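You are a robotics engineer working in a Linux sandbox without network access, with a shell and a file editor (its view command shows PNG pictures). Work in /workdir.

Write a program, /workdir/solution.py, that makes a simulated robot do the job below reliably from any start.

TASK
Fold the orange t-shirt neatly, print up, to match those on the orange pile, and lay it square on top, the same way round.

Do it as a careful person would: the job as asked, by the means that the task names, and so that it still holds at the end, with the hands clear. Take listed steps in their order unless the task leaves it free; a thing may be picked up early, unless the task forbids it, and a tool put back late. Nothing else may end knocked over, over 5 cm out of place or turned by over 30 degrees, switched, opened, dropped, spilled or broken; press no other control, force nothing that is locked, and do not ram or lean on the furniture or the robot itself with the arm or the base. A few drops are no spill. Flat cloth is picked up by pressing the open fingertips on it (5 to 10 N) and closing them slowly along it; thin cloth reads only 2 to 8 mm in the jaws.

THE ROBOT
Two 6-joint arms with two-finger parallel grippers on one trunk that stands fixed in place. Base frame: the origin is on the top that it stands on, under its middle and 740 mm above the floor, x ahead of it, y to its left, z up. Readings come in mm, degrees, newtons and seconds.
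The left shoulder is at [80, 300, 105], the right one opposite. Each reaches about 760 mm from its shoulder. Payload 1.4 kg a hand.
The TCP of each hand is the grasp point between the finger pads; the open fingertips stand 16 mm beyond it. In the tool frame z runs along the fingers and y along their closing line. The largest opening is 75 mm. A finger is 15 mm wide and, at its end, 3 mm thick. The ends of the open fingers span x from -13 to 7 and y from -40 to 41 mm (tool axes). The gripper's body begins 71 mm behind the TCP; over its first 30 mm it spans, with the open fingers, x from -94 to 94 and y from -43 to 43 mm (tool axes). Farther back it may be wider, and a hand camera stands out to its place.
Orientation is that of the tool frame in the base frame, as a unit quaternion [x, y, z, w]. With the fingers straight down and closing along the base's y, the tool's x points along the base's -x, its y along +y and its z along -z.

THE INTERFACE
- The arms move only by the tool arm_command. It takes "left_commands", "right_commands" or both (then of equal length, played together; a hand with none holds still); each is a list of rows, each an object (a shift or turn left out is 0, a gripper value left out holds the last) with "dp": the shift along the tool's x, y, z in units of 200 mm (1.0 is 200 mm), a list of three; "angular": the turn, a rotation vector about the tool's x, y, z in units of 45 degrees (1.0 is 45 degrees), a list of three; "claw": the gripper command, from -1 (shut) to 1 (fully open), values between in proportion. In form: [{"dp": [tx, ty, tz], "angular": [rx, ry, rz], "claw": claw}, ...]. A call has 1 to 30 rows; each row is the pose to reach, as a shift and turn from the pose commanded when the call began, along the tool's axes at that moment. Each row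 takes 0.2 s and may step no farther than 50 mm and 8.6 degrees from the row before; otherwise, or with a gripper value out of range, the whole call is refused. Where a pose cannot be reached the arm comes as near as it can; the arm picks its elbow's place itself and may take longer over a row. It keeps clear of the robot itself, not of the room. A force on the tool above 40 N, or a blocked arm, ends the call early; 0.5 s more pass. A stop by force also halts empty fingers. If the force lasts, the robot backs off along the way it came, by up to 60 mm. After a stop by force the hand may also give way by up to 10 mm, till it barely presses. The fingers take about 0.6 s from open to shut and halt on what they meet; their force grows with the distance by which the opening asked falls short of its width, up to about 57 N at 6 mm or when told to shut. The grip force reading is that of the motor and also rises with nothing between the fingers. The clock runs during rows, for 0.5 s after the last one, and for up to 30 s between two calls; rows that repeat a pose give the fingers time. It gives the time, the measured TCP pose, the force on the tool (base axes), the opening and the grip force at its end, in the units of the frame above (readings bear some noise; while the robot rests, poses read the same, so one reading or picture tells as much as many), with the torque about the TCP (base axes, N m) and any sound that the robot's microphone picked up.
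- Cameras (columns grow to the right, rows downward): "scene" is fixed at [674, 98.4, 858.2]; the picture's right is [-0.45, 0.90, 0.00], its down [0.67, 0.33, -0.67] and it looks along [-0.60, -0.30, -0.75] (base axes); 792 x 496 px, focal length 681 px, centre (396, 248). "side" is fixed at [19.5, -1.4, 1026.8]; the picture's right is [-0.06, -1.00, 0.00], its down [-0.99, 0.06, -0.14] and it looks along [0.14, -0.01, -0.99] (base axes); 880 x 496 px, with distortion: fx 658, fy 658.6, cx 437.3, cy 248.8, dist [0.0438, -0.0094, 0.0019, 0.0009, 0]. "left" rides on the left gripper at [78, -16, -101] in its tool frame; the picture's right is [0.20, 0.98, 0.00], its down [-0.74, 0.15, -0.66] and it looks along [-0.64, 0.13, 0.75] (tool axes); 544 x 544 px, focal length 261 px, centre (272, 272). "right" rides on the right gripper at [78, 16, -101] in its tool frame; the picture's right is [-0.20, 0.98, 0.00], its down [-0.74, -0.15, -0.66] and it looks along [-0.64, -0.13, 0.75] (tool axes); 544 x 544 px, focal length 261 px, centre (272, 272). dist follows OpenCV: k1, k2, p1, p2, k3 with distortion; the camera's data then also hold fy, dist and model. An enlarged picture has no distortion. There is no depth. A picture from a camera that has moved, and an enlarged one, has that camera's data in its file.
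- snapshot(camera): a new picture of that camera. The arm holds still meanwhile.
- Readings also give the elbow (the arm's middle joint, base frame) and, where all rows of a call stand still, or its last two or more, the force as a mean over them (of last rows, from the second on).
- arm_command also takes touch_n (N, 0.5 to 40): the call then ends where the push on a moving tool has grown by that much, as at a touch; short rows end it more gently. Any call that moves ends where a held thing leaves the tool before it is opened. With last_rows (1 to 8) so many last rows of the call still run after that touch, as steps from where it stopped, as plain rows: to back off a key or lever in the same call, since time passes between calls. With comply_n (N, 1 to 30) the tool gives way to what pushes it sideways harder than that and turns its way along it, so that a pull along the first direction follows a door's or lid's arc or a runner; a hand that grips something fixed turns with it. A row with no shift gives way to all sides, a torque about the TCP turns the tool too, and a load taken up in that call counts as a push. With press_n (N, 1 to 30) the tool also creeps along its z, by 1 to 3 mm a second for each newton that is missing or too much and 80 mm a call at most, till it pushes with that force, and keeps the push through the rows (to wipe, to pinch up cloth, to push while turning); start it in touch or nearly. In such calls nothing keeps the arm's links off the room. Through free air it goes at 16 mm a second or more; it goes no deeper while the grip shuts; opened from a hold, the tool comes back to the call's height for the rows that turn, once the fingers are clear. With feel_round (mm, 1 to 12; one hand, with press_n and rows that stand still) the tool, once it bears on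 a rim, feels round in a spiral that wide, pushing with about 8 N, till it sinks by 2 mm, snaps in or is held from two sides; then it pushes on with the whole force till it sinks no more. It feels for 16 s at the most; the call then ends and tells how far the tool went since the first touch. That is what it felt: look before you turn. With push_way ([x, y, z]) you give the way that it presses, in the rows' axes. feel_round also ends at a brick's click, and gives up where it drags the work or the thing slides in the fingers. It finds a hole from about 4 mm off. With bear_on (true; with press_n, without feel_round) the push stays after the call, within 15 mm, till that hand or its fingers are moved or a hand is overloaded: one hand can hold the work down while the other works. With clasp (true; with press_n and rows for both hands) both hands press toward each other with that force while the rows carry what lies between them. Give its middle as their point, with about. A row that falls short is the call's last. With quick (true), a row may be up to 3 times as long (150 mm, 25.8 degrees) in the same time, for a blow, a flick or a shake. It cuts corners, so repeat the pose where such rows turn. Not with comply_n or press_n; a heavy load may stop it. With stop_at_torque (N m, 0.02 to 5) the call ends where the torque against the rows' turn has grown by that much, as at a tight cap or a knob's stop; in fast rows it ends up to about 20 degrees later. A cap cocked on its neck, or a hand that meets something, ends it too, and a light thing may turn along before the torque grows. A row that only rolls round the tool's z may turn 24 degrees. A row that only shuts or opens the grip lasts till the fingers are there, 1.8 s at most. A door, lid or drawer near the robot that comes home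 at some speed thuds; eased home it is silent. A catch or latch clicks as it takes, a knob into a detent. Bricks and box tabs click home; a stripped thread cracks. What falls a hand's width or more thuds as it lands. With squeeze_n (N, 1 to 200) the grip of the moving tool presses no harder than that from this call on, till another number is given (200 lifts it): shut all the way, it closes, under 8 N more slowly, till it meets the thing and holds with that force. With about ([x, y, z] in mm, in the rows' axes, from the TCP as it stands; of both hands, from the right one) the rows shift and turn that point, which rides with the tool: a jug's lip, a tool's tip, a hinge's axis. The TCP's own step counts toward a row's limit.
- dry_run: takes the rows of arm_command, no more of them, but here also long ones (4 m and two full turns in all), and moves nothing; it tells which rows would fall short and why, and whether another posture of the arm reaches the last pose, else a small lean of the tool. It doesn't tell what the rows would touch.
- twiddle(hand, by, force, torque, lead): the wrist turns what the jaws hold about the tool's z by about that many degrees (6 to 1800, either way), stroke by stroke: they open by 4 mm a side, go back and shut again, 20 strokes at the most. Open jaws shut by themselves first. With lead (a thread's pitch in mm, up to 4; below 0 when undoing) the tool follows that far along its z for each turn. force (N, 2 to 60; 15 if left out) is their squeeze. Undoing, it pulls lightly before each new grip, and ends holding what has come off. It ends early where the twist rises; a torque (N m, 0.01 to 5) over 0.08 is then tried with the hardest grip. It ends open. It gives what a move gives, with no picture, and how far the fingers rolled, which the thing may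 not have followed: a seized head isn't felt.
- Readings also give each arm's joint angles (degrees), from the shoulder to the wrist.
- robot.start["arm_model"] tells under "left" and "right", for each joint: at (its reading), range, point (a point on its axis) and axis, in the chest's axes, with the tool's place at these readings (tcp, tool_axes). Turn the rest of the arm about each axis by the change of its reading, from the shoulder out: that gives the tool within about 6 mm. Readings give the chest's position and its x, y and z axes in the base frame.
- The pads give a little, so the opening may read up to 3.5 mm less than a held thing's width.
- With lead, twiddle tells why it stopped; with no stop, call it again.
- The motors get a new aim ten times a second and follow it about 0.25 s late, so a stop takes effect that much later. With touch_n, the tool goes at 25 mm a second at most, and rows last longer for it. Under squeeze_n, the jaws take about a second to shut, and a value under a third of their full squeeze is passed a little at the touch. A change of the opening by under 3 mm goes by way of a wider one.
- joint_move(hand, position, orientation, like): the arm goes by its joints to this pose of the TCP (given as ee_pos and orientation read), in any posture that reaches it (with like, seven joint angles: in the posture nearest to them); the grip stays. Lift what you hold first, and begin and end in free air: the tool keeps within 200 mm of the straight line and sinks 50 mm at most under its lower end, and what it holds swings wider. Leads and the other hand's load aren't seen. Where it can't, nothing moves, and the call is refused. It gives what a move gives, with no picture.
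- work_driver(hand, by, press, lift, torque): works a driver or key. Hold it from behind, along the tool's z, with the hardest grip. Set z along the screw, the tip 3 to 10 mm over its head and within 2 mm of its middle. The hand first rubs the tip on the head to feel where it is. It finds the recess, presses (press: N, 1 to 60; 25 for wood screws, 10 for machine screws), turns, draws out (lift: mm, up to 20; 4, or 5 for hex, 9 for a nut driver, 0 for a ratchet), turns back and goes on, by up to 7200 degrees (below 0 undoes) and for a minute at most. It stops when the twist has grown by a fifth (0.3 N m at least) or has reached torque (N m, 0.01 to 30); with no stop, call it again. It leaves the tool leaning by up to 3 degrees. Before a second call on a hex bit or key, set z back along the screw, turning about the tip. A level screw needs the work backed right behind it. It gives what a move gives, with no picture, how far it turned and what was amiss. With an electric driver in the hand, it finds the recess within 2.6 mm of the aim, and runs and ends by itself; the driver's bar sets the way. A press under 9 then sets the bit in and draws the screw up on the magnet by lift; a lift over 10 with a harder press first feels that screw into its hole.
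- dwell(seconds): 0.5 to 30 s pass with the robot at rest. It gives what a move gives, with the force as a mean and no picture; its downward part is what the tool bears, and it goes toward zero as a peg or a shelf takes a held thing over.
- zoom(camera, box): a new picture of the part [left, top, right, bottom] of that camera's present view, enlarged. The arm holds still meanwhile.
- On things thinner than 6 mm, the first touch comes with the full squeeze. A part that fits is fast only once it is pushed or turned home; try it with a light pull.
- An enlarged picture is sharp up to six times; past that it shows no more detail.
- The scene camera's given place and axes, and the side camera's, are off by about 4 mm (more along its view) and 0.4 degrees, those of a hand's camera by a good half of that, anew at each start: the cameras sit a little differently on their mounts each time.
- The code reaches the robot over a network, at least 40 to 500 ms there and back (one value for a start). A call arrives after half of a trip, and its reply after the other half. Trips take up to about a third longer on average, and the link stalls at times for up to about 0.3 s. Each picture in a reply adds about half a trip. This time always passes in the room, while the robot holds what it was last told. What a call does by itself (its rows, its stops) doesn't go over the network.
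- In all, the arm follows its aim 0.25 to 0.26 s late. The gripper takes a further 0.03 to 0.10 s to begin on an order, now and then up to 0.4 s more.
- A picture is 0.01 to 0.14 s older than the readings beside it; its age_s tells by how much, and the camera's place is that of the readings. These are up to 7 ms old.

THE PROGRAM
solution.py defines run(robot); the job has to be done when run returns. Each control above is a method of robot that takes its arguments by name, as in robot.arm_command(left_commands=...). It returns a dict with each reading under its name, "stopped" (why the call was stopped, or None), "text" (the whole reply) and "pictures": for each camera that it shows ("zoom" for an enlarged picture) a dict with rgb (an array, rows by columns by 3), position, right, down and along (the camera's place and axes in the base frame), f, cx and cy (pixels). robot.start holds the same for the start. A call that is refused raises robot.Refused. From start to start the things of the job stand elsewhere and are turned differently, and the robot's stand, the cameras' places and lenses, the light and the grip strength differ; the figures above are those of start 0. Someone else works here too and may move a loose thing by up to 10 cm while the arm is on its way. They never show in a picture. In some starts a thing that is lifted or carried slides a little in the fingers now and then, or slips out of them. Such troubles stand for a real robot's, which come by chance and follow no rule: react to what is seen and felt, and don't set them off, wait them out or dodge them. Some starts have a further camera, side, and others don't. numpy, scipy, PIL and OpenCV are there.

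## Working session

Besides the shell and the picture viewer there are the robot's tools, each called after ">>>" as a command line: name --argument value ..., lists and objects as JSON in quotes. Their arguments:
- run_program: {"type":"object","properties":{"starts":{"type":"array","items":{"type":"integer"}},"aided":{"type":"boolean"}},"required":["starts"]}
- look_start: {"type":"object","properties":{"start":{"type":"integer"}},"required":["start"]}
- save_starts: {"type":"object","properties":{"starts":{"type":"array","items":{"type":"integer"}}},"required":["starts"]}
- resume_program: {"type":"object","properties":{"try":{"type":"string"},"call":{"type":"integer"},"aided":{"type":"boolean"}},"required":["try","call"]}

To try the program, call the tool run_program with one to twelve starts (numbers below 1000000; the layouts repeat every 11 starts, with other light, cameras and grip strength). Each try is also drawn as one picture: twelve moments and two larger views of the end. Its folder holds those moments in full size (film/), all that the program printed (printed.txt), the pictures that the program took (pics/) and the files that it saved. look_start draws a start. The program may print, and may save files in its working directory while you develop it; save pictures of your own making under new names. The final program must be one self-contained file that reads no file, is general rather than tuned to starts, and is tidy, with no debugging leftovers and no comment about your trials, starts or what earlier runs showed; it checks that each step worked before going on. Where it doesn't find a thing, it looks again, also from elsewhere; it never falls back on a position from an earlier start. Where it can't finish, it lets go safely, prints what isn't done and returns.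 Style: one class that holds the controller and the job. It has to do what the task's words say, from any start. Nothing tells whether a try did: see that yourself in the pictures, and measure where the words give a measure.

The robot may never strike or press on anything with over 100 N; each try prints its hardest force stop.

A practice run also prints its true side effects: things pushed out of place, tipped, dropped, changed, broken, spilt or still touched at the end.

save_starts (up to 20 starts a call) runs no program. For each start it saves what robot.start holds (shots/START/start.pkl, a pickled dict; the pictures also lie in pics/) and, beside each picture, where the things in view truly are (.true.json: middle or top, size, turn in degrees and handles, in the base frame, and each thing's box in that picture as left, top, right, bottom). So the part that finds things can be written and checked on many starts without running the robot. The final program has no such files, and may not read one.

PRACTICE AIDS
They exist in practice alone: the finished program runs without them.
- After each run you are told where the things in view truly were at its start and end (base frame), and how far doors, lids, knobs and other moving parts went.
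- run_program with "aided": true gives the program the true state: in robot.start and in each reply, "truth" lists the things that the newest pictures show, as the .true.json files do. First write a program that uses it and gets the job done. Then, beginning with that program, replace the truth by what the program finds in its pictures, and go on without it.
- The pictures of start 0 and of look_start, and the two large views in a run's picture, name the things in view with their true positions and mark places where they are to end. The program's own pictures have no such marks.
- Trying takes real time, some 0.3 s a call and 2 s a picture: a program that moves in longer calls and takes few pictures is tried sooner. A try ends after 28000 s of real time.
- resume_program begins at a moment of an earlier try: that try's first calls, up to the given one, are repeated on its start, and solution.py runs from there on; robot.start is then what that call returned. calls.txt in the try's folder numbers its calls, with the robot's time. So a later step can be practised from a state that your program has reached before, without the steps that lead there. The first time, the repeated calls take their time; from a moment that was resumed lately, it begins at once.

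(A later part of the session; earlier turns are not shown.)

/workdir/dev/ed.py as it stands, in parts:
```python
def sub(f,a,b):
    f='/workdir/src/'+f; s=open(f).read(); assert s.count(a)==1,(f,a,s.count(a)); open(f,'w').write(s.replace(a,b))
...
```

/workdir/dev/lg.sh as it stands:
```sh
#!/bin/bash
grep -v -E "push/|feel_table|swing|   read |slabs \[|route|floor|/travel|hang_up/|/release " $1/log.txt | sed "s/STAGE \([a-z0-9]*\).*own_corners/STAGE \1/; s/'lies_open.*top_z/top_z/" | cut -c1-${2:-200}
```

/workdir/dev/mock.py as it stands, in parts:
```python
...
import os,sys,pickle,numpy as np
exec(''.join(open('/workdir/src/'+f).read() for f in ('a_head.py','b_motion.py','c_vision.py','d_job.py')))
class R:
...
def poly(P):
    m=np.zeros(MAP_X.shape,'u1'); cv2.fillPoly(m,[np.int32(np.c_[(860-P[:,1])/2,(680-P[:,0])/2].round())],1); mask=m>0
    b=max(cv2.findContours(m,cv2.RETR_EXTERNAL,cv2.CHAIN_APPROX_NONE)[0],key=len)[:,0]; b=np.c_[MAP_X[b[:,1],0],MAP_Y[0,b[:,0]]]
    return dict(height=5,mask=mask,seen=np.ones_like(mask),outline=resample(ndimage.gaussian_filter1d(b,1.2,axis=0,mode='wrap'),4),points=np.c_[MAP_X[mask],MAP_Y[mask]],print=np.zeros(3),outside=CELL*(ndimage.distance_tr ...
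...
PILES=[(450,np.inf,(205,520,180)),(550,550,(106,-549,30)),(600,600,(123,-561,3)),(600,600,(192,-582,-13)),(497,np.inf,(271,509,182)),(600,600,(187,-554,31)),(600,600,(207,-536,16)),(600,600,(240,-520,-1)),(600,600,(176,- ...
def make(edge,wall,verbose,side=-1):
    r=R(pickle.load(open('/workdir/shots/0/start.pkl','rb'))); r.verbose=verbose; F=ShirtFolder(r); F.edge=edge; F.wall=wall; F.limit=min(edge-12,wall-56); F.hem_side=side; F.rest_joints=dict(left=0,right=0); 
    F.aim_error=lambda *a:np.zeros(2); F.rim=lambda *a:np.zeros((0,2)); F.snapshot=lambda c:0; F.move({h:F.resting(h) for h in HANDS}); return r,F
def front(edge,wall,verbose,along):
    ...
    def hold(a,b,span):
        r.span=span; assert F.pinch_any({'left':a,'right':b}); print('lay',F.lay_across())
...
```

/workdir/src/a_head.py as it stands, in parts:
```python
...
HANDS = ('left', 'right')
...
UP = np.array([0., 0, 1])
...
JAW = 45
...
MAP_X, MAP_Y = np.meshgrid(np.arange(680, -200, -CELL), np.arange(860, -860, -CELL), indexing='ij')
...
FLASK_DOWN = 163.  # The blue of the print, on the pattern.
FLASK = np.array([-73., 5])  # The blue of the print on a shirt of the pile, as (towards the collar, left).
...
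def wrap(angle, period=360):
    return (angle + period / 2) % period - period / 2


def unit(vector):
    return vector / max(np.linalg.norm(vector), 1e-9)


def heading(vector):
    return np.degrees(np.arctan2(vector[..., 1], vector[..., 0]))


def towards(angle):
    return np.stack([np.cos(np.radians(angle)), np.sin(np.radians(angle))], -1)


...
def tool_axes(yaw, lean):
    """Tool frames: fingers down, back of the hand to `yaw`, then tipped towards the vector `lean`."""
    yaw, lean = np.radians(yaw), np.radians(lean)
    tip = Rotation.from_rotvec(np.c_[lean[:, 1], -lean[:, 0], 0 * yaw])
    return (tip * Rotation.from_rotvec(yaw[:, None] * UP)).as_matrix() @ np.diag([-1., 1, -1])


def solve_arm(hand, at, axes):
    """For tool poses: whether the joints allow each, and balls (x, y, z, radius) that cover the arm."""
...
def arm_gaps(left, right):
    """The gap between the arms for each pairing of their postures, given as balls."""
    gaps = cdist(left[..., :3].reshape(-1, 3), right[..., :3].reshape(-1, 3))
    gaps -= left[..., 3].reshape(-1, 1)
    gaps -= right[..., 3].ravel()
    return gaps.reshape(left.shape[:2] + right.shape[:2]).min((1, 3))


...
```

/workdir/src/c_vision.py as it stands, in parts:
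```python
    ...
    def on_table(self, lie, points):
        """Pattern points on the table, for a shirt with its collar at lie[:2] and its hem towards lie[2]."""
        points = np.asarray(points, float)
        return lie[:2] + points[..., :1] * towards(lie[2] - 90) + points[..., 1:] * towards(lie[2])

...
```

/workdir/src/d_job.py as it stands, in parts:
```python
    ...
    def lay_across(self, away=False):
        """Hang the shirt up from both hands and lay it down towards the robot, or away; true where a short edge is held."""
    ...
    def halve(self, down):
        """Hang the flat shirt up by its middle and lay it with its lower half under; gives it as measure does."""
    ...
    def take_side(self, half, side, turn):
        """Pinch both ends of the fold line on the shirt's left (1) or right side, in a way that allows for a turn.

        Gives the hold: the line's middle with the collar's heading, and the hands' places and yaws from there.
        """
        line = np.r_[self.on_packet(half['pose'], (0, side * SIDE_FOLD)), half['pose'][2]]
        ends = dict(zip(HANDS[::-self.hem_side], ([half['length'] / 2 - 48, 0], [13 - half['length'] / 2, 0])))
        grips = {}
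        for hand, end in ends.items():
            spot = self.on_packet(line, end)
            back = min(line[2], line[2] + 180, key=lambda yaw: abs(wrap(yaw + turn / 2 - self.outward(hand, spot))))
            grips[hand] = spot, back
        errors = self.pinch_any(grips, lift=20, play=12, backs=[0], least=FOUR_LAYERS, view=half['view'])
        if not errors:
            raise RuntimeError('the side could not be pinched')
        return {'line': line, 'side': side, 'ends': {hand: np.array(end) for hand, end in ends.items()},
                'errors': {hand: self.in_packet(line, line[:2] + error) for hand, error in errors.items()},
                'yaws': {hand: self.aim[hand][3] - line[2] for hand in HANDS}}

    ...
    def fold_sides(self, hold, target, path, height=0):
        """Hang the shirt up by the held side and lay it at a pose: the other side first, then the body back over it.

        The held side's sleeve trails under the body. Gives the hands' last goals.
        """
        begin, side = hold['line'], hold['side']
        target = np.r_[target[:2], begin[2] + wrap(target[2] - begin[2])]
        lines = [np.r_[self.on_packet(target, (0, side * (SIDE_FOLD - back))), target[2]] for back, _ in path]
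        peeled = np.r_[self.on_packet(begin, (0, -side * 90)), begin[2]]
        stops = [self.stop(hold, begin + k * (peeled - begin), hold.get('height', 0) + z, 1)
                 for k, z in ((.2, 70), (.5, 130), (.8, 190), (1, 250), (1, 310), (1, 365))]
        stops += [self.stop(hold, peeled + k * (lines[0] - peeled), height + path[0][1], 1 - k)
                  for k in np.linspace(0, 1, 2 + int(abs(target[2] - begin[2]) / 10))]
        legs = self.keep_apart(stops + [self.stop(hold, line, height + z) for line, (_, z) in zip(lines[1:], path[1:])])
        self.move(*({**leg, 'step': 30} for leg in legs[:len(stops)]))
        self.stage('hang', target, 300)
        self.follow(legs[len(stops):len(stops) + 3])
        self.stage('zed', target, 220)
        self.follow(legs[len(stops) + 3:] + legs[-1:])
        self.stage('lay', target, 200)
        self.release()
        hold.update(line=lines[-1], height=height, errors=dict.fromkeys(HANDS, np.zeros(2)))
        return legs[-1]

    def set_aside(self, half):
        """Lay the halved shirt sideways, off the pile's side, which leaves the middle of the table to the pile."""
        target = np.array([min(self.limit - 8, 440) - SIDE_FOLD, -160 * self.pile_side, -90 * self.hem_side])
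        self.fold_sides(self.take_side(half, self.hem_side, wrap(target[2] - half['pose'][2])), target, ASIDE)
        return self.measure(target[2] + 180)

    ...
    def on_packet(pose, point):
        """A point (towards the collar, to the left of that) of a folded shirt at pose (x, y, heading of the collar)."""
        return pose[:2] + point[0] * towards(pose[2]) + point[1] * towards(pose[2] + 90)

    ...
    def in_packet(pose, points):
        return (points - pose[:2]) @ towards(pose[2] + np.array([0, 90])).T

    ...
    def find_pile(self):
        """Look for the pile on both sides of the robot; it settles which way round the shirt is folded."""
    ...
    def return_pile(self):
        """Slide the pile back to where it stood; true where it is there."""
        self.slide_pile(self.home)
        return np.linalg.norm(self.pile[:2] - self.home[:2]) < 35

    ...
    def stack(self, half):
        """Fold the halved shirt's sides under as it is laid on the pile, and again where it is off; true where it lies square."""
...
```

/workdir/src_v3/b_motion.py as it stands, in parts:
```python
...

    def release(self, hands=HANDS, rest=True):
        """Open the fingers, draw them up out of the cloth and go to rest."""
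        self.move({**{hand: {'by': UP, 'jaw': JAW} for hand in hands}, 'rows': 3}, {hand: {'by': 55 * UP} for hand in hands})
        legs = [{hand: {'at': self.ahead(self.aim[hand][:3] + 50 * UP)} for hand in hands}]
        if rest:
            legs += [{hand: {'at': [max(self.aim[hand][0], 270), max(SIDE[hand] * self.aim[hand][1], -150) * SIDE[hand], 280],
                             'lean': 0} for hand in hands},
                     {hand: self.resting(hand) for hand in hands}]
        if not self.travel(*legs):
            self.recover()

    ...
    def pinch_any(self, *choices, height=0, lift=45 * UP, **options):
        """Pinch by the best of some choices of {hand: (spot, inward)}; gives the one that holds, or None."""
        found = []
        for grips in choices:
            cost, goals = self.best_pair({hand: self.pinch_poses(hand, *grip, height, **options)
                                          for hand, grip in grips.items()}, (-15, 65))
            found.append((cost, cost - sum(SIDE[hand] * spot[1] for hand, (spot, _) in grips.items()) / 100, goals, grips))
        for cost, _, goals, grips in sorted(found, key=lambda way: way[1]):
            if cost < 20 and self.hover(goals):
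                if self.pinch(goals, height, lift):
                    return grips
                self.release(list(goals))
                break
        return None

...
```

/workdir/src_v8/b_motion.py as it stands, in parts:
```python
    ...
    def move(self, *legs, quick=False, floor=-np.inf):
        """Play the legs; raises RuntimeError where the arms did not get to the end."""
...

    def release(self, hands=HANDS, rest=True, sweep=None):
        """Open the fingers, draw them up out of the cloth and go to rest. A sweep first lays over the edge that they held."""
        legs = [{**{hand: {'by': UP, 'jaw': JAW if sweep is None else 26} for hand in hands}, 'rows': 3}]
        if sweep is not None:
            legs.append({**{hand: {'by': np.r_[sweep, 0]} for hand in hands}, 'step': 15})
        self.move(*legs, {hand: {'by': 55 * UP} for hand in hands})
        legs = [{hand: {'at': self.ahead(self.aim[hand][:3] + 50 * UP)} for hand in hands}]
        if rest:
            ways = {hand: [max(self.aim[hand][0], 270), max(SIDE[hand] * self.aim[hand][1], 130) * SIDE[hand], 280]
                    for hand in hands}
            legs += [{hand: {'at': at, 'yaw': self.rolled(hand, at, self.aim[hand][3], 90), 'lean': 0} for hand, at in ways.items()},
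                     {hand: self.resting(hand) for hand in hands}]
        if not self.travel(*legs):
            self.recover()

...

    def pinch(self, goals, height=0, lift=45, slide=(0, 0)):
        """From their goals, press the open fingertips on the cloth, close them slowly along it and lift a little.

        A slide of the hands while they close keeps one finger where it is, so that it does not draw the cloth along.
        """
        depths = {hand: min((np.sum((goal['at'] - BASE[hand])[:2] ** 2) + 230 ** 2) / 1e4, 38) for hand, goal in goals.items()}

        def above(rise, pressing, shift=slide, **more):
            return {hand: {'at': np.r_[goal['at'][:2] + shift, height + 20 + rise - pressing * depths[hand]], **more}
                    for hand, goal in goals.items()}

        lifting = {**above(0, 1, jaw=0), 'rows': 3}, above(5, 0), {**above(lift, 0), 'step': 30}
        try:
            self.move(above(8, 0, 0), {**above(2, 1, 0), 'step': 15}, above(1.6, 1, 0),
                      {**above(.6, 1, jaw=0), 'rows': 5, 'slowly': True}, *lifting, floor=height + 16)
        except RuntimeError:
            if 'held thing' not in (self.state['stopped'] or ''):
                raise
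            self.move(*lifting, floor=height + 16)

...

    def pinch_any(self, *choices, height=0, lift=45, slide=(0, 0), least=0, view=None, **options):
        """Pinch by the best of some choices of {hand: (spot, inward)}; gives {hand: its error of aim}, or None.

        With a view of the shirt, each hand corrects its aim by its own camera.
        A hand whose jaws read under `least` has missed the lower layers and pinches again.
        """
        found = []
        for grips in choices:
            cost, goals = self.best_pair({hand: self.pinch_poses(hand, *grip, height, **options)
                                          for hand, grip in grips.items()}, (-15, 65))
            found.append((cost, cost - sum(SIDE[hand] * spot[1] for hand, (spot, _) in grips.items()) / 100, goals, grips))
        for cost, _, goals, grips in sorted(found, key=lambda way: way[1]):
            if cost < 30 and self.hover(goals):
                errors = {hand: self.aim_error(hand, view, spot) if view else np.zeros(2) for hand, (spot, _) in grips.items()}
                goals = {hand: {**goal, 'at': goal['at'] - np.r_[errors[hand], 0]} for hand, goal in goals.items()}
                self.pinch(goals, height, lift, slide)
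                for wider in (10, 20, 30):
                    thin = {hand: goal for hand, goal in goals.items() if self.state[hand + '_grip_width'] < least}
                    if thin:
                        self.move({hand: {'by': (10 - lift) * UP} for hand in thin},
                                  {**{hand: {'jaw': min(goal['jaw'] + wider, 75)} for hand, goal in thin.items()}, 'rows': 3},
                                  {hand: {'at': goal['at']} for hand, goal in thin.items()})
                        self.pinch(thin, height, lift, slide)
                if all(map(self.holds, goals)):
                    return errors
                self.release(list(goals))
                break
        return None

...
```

```bash
cd /workdir && cp -r src src_v9 && cat > /tmp/e1.py <<'EOF'
exec(open('/workdir/dev/ed.py').read())
sub('b_motion.py','''    def release(self, hands=HANDS, rest=True, sweep=None):
        """Open the fingers, draw them up out of the cloth and go to rest. A sweep first lays over the edge that they held."""
        legs = [{**{hand: {'by': UP, 'jaw': JAW if sweep is None else 26} for hand in hands}, 'rows': 3}]
        if sweep is not None:
            legs.append({**{hand: {'by': np.r_[sweep, 0]} for hand in hands}, 'step': 15})
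        self.move(*legs, {hand: {'by': 55 * UP} for hand in hands})
''','''    def release(self, hands=HANDS, rest=True):
        """Open the fingers, draw them up out of the cloth and go to rest."""
        self.move({**{hand: {'by': UP, 'jaw': JAW} for hand in hands}, 'rows': 3}, {hand: {'by': 55 * UP} for hand in hands})
''')
sub('b_motion.py','''    def pinch(self, goals, height=0, lift=45, slide=(0, 0)):
        """From their goals, press the open fingertips on the cloth, close them slowly along it and lift a little.

        A slide of the hands while they close keeps one finger where it is, so that it does not draw the cloth along.
        """
''','''    def pinch(self, goals, height=0, lift=45):
        """From their goals, press the open fingertips on the cloth, close them slowly along it and lift a little."""
''')
sub('b_motion.py','''        def above(rise, pressing, shift=slide, **more):
            return {hand: {'at': np.r_[goal['at'][:2] + shift, height''','''        def above(rise, pressing, **more):
            return {hand: {'at': np.r_[goal['at'][:2], height''')
sub('b_motion.py',"self.move(above(8, 0, 0), {**above(2, 1, 0), 'step': 15}, above(1.6, 1, 0),","self.move(above(8, 0), {**above(2, 1), 'step': 15}, above(1.6, 1),")
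sub('b_motion.py',"height=0, lift=45, slide=(0, 0), least=0","height=0, lift=45, least=0")
sub('b_motion.py',"self.pinch(goals, height, lift, slide)","self.pinch(goals, height, lift)")
sub('b_motion.py',"self.pinch(thin, height, lift, slide)","self.pinch(thin, height, lift)")
sub('d_job.py',"hold.get('height', 0) + z","hold['height'] + z")
sub('d_job.py',"return {'line': line, 'side': side, 'ends'","return {'line': line, 'height': 0, 'side': side, 'ends'")
EOF
python3 /tmp/e1.py; sed -n 268,285p src/d_job.py; cat /tmp/t3.py | head -40; bash dev/lg.sh runs/013_start18 | sed -n 1,90p
```

```text
        picture = self.robot.start['pictures'][hand]
        at, axes = (np.array(self.robot.start[hand + '_ee_pos']),
                    Rotation.from_quat(self.robot.start[hand + '_orientation']).as_matrix())
        mount = axes.T @ (picture['position'] - at)
        optics = axes.T @ np.array([picture[axis] for axis in ('right', 'down', 'along')]).T
        swing, reach, z, roll, tip, nod = (grid.ravel() for grid in np.meshgrid(
            self.outward(hand, centre) + np.arange(-45, 46, 15), np.arange(170, 421, 50), np.arange(220, 381, 40),
            np.arange(-100, 101, 25), np.arange(5, 56, 10), (0, -15, -30)))
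        at = np.c_[BASE[hand][:2] + reach[:, None] * towards(swing), z]
        yaw = swing + roll
        lean = tip[:, None] * towards(swing) + nod[:, None] * towards(yaw)
        axes = tool_axes(yaw, lean)
        rim = np.c_[centre + radius * towards(np.arange(0, 360, 30)), np.full(12, 45)]
        eye = at + axes @ mount
        ray = (rim - eye[:, None]) @ (axes @ optics)
        column, row = (ray[..., k] / np.maximum(ray[..., 2], 1) * picture['f'] for k in (0, 1))
        outside = np.maximum.reduce([np.abs(column) - picture['cx'] + 15, -row - picture['cy'] + 15, row + 25]).max(1)
        cost = 5 * np.maximum(outside, 0) + np.linalg.norm(eye[:, :2] - centre, axis=1) + .3 * z
exec(open('/tmp/t2.py').read().split("if __name__")[0])
ka=C.keep_apart
def keep_apart(s,stops):
    o=ka(s,stops); B={h:solve_arm(h,np.array([g[h]['at'] for g in o]),tool_axes(np.array([g[h]['yaw'] for g in o]),np.array([g[h]['lean'] for g in o])))[1] for h in HANDS}
    print('   ka',len(o),'gap',int(np.diag(arm_gaps(B['left'],B['right'])).min()),'lean',[int(max(np.linalg.norm(g[h]['lean']) for g in o)) for h in HANDS],fmt(o[-1])); return o
C.keep_apart=keep_apart
import os
if 'F' in os.environ:
  for a in [(600,600),(550,550),(450,np.inf),(497,np.inf)]:
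    print('==',a)
    try: front(*a,False,0)
    except Exception as e: print('ERR',e)
else:
  for i in map(int,os.environ.get('ONLY','0 1 2 3 4 5 6 7 8 9 10').split()):
    print('==',i)
    try: back(*PILES[i],False)
    except Exception as e: print('ERR',e)
#1 run/run 7 t=2/1 l[325, 341, 358] F[-1, -1, -5] w45.1 r[320, -343, 356] F[-1, 1, -4] w45.1 
edge 602.0 602.0
pile {'name': 'folded orange t-shirt', 'centre': [240.0, -520.0, 31.0], 'size': [215.0, 244.0, 21.0], 'yaw': -91.0, 'tilt': 0, 'foot_top_z': [21.0, 41.0]}
along 0 -1
vp {'at': array([ 150.49608627, -500.52545567,  300.        ]), 'yaw': np.float64(-165.71059313749964), 'lean': array([ 28.93302535, -28.19947926]), 'jaw': 75}
#4 job/handview 19 t=8/7 r[148, -499, 295] F[0, -2, 3] w75.0 
#6 run/job 19 t=13/10 r[322, -347, 360] F[-2, 0, -6] w45.1 
   T [[134, -82, 2], [191, -142, 4], [180, -198, 1], [169, -19, 1]] [301, -158, 9] 0.2 88.0
   look make_strip area 31276 print 0
   fit -90 [73.2, -21.9, -70.4] 239.6 88.2 78.9
#11 pinch/pinch 15 t=21/42 r[297, -164, 56] F[0, 0, -1] w2.8 
   PINCH True ('right', [290, -169], 6, [0, 0])
#12 take_ends/draw_out 16 t=25/72 r[293, 26, 577] F[-2, -4, -8] w2.8 
#13 take_ends/draw_out 8 t=27/86 r[298, 35, 567] F[0, 1, 0] w2.8 
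#14 take_ends/draw_out 21 t=32/120 r[306, -285, 65] F[0, 0, 1] w2.8 
   T [[320, 127, 2], [305, 143, 13], [301, -77, 19], [323, -30, 14]] [315, -283, 54] 0.3 65.0
   look take_ends area 48784 print 1
#19 pinch/pinch 15 t=42/191 l[291, 147, 54] F[0, 0, -2] w3.1 
   PINCH True ('left', [284, 152], -96, [0, 0])
   span 460.4
#23 open_out/lay_across 19 t=54/284 l[177, 224, 52] F[3, -1, 1] w2.8 r[178, -223, 53] F[4, 0, 1] w3.1 
   T [[169, 218, 10], [200, 221, 23], [306, -70, 10], [337, -31, 3]] [186, -227, 41] 0.3 66.0
   look open_out area 48580 print 25
   fit 189 [345.9, 54.8, 185.7] 293.3 88.7 39.0
#31 pinch/pinch 15 t=65/373 l[323, -27, 56] F[-1, 3, -2] w2.5 
   PINCH True ('left', [322, -23], 15, [0, 0])
   span 342.6
#37 open_out/lay_across 23 t=80/473 l[94, 147, 55] F[2, -6, 0] w2.2 r[138, -149, 58] F[1, 4, 0] w2.8 
   T [[381, 224, 18], [536, -24, 2], [334, -166, 14], [104, 147, 21]] [154, -157, 42] 0.7 54.0
   look open_out area 126448 print 0
   fit 189 [491.4, 26.6, 190.0] 74.0 31.3 80.8
#45 pinch/pinch 16 t=97/564 l[378, 206, 56] F[0, 0, -2] w3.4 r[521, -17, 70] F[-7, -4, -1] w2.5 
   PINCH True ('left', [370, 209], 68, [0, 0]) ('right', [513, -24], 0, [29, 0])
   span 335.6
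#50 open_out/lay_across 23 t=111/654 l[94, 143, 57] F[3, -5, 0] w3.1 r[137, -152, 57] F[2, 4, 0] w2.5 
   T [[117, 148, 57], [159, -163, 27], [460, -178, 9], [321, 251, 1]] [499, 46, 2] 0.8 62.0
   look open_out area 143384 print 1417
   fit 189 [504.5, 63.1, 189.1] 57.7 13.5 21.6
#58 pinch/pinch 16 t=123/738 l[478, -53, 70] F[-5, 6, -1] w3.4 
   PINCH True ('left', [470, -49], 3, [34, 1])
   span 453.1
#65 turn_sideways/lay_sideways 27 t=138/838 l[214, 230, 34] F[3, -3, 0] w3.4 r[177, -200, 36] F[3, 2, 0] w2.5 
   T [[330, -180, 2], [161, -211, 14], [300, 107, 11], [479, 155, 1]] [249, 256, 3] 0.7 35.0
   look make_strip area 127364 print 0
   fit -90 [249.6, 273.5, -92.5] 2.4 18.6 17.3
#73 pinch/pinch 15 t=153/895 l[360, 220, 54] F[0, 0, -2] w3.9 r[341, -175, 54] F[1, 0, -2] w3.1 
   PINCH True ('left', [354, 222], -92, [0, 0]) ('right', [332, -178], 87, [0, 0])
   span 482.0
#80 turn_over/lay_sideways 26 t=168/1003 l[204, 227, 33] F[3, -3, 0] w3.4 r[206, -231, 32] F[3, 2, 0] w3.1 
   T [[211, -193, 6], [415, -240, 16], [547, 106, 1], [318, 154, 8]] [293, 232, 2] 0.7 28.0
   look make_strip area 131848 print 647
   fit -90 [304.5, 249.2, -95.4] -2.9 8.0 8.6
#88 pinch/pinch 15 t=184/1075 l[411, 192, 50] F[1, 0, -2] w3.4 r[371, -205, 54] F[0, 0, -3] w3.1 
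   PINCH True ('left', [406, 193], -95, [0, 0]) ('right', [364, -208], 84, [0, 0])
   span 482.3
#95 fold_sides/lay_sideways 27 t=199/1163 l[483, 199, 27] F[-8, 0, -1] w2.8 r[388, -249, 27] F[-5, 1, 0] w2.8 
   T [[240, -194, 2], [361, -253, 2], [365, 127, 6], [415, 94, 1]] [391, 209, 10] 0.5 38.0
   look fold_sides area 84168 print 1269
   strip [418, 217, -104] 470.7 [[-87, -89, -90, -91, -90, -87, -80, -87, -98, -106], [87, 86, 87, 89, 90, 90, 92, 92, 92, 93]]
   neat True
#105 pinch/pinch 16 t=221/1287 l[279, -6, 56] F[0, 0, -3] w4.2 r[432, -42, 70] F[-8, -6, -2] w7.3 
   PINCH True ('left', [276, -6], -6, [34, -3]) ('right', [430, -43], -18, [4, -1])
   plan (-110.0, np.float64(-75.67687737933464)) [427.4, -310.9, 49.0] [240.0, -520.0, -1.0]
#106 job/deliver 20 t=228/1389 l[418, -152, 286] F[-6, 7, -8] w3.9 r[536, -260, 297] F[-9, 2, -5] w6.7 
   stage hang [496.3, -231.7, 0.0]
   T {'name': 'orange t-shirt', 'centre': [492.0, -199.0, 172.0], 'corners': [[391.0, -187.0, 82.0], [538.0, -270.0, 95.0], [588.0, -234.0, 76.0], [463.0, -102.0, 69.0]], 'top_z': 297.0, 'own_corners'
#109 job/deliver 16 t=233/1424 l[302, -333, 87] F[-4, 13, -1] w3.9 r[416, -442, 93] F[-4, 3, 0] w6.2 
   stage laid [427.4, -310.9, 49.0]
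   T {'name': 'orange t-shirt', 'centre': [424.0, -319.0, 26.0], 'corners': [[299.0, -351.0, 46.0], [440.0, -439.0, 74.0], [569.0, -308.0, 13.0], [398.0, -153.0, 22.0]], 'top_z': 97.0, 'own_corners': 
#115 deliver/draw 29 t=247/1538 r[135, -593, 67] F[2, -4, 1] w3.9 
#116 deliver/draw 5 t=249/1551 r[132, -603, 128] F[1, 0, -1] w30.0 
#117 job/handview 10 t=251/1552 r[148, -504, 300] F[0, -1, 2] w75.0 
#119 run/job 19 t=256/1555 r[322, -348, 360] F[-1, 0, -6] w45.1 
#120 run/job 7 t=258/1556 r[328, -66, 326] F[-3, -2, -6] w45.1 
END {'name': 'orange t-shirt', 'centre': [263.0, -506.0, 23.0], 'corners': [[156.0, -428.0, 10.0], [147.0, -592.0, 42.0], [346.0, -630.0, 3.0], [386.0, -386.0, 15.0]], 'top_z': 63.0, 'own_corners': [[
```

```bash
cd /workdir && cat > dev/mockx.py <<'EOF'
"""kinematic check of the whole job"""
exec(open('/workdir/dev/mock.py').read().split("def front(")[0])
np.set_printoptions(precision=1,suppress=True,legacy='1.25')
C=ShirtFolder
fmt=lambda g:[(h,np.int_(v['at']).tolist(),int(v['yaw']),np.int_(v['lean']).tolist()) for h,v in g.items()]
ka=C.keep_apart
def keep_apart(s,stops):
    o=ka(s,stops); B={h:solve_arm(h,np.array([g[h]['at'] for g in o]),tool_axes(np.array([g[h]['yaw'] for g in o]),np.array([g[h]['lean'] for g in o])))[1] for h in HANDS}
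    print('   ka',len(o),'gap',int(np.diag(arm_gaps(B['left'],B['right'])).min()),'lean',[int(max(np.linalg.norm(g[h]['lean']) for g in o)) for h in HANDS],fmt(o[-1])); return o
C.keep_apart=keep_apart
pi=C.pinch
def pinch(s,g,*a): print('   pinch',fmt(g)); return pi(s,g,*a)
C.pinch=pinch
def whole(edge,wall,pile,down,verbose,tilt=0,back=True,front=True):
    r,F=make(edge,wall,verbose); F.limit=edge-(12 if wall>1e4 else 56)
    T=dict(pile=np.array(pile,float),err=np.array([4,-8,2.]),top=None)
    F.snapshot=lambda c:dict(position=np.array([0,0,1e5])); F.top_view=lambda p,h:(MAP_Y*pile[1]>0,); ft=F.feel_table; F.feel_table=lambda h,g:(ft(h,g),5)[1]
    def rp(p,near,top):
        P=T['pile'] if T['top'] is None else np.r_[F.on_packet(T['pile'],T['top']),T['pile'][2]+T['top'][2]]
        return F.on_packet(P,FLASK),P[2],F.on_packet(P,np.array(list(product((-122,0,122),(-107,107)))).T[...,None])
    F.read_print=rp; pu=F.push
    def push(b,e):
        w=unit((e-b['at'])[:2]); d=np.linalg.norm(e-b['at'])-35; print('   push',int(heading(w)),int(d),'skew',int(wrap(heading(w)-F.pile[2],90)),'lean',int(round(np.linalg.norm(b['lean'])*np.sign(b['lean']@w))),'yaw',int(b['yaw']),'from',F.pile); pu(b,e); T['pile'][:2]+=d*w
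    F.push=push
    F.look=lambda *a:poly(F.on_table(T['lie'],T['shape'])); F.find_flask=lambda v:F.on_table(T['lie'],(0,FLASK_DOWN))
    F.find_pile()
    far=min(edge-5,wall-80,500)
    if down==0 and front:
        r.span=340; assert F.pinch_any({'left':([F.limit-10,150],-135),'right':([F.limit-10,-150],135)}); F.lay_across(); F.lay_across(away=True); F.release()
    T['lie']=np.array([far if down else 170,20,down+tilt]); T['shape']=full; r.span=300
    ld=F.lay_down
    def lay_down(span,path,middle=0):
        ld(span,path,middle); d=down+tilt/2; T['lie']=np.r_[np.array([path[-1][0],middle])-244*towards(d),d]; T['shape']=clip(-999,999,244)
    F.lay_down=lay_down; fs=F.fold_sides
    def fold_sides(hold,target,path,height=0):
        o=fs(hold,target,path,height); T['lie']=np.r_[F.on_packet(target,(122,0)),target[2]+180]; T['shape']=clip(*sorted((105*hold['side'],-170*hold['side'])),244)*[-1,1]*[-1,1]
        if height: P=target+T['err']; T['top']=np.r_[F.in_packet(T['pile'],P[:2]),P[2]-T['pile'][2]]
        return o
    F.fold_sides=fold_sides
    half=F.halve(down); print('  half',half['pose'],half['length'],half['flask'])
    half=F.set_aside(half); print('  aside',half['pose'],half['view']['points'].min(0),half['view']['points'].max(0))
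    if back:
        F.RELAY=float(os.environ.get('RELAY',20))
        print('  stack',F.stack(half),F.pile); print('  back',F.return_pile(),T['pile'],int(r.t))
if __name__=='__main__':
    import traceback
    for i in map(int,os.environ.get('ONLY','0 1 2 3 4 5 6 7 8 9 10').split()):
        for down in map(int,os.environ.get('DOWN','180').split()):
            print('==',i,PILES[i],down)
            try: whole(*PILES[i],down,bool(os.environ.get('V')),float(os.environ.get('TILT',0)),not os.environ.get('FRONT'))
            except (RuntimeError,AssertionError) as e: print('ERR',traceback.format_exc()[-500:])
EOF
time ONLY="7" DOWN="180 0" python3 dev/mockx.py
```

```text
== 7 (600, 600, (240, -520, -1)) 180
   pinch [('left', [258, 156, 70], -89, [0, -9]), ('right', [259, -116, 70], 90, [0, 9])]
  half [320.  85. 360.] 240.00000000000006 38.99999999999997
   pinch [('left', [389, -20, 70], 0, [10, 0]), ('right', [202, -19, 70], 0, [40, 0])]
   ka 24 gap 62 lean [66, 56] [('left', [435, 239, 34], 90, [20, -13]), ('right', [438, 41, 33], 90, [8, 34])]
  aside [335. 158. 450.] [164.  38.] [440. 282.]
   push 82 222 skew -7 lean 5 yaw -91 from [ 240. -520.   -1.]
   push 74 187 skew -14 lean 5 yaw -91 from [ 271.  -299.7   -1. ]
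   pinch [('left', [230, 235, 70], 85, [-1, -19]), ('right', [229, 45, 70], 90, [0, 20])]
   ka 24 gap 64 lean [78, 66] [('left', [398, -5, 74], -5, [-2, -35]), ('right', [204, -14, 74], -1, [23, 25])]
   pinch [('left', [398, -5, 74], -5, [-2, -35]), ('right', [204, -14, 74], -1, [23, 25])]
   ka 15 gap 69 lean [79, 58] [('left', [412, 2, 74], -7, [1, -39]), ('right', [219, 0, 74], -3, [25, 22])]
  stack True [ 319.5 -118.5   -1. ]
   push -98 224 skew -7 lean 5 yaw 89 from [ 319.5 -118.5   -1. ]
   push -105 185 skew -14 lean 5 yaw 89 from [ 288.2 -341.1   -1. ]
  back True [ 240.3 -520.1   -1. ] 268
== 7 (600, 600, (240, -520, -1)) 0
   pinch [('left', [530, 145, 70], -125, [11, 16]), ('right', [526, -146, 70], -24, [27, -12])]
   pinch [('left', [410, 156, 70], -89, [0, -9]), ('right', [411, -115, 70], 90, [0, 4])]
  half [301. -85. 180.] 238.00000000000006 37.99999999999997
   pinch [('left', [219, 19, 70], 0, [40, 0]), ('right', [402, 19, 70], 4, [14, 1])]
   ka 24 gap 62 lean [61, 64] [('left', [437, 240, 34], -90, [12, -21]), ('right', [438, 45, 35], -60, [4, 19])]
  aside [335. 158. 450.] [164.  38.] [440. 282.]
   push 82 222 skew -7 lean 5 yaw -91 from [ 240. -520.   -1.]
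   push 74 187 skew -14 lean 5 yaw -91 from [ 271.  -299.7   -1. ]
   pinch [('left', [230, 235, 70], 85, [-1, -19]), ('right', [229, 45, 70], 90, [0, 20])]
   ka 24 gap 64 lean [78, 66] [('left', [398, -5, 74], -5, [-2, -35]), ('right', [204, -14, 74], -1, [23, 25])]
   pinch [('left', [398, -5, 74], -5, [-2, -35]), ('right', [204, -14, 74], -1, [23, 25])]
   ka 15 gap 69 lean [79, 58] [('left', [412, 2, 74], -7, [1, -39]), ('right', [219, 0, 74], -3, [25, 22])]
  stack True [ 319.5 -118.5   -1. ]
   push -98 224 skew -7 lean 5 yaw 89 from [ 319.5 -118.5   -1. ]
   push -105 185 skew -14 lean 5 yaw 89 from [ 288.2 -341.1   -1. ]
  back True [ 240.3 -520.1   -1. ] 307
real	0m14.766s
user	0m14.080s
sys	0m0.760s
```

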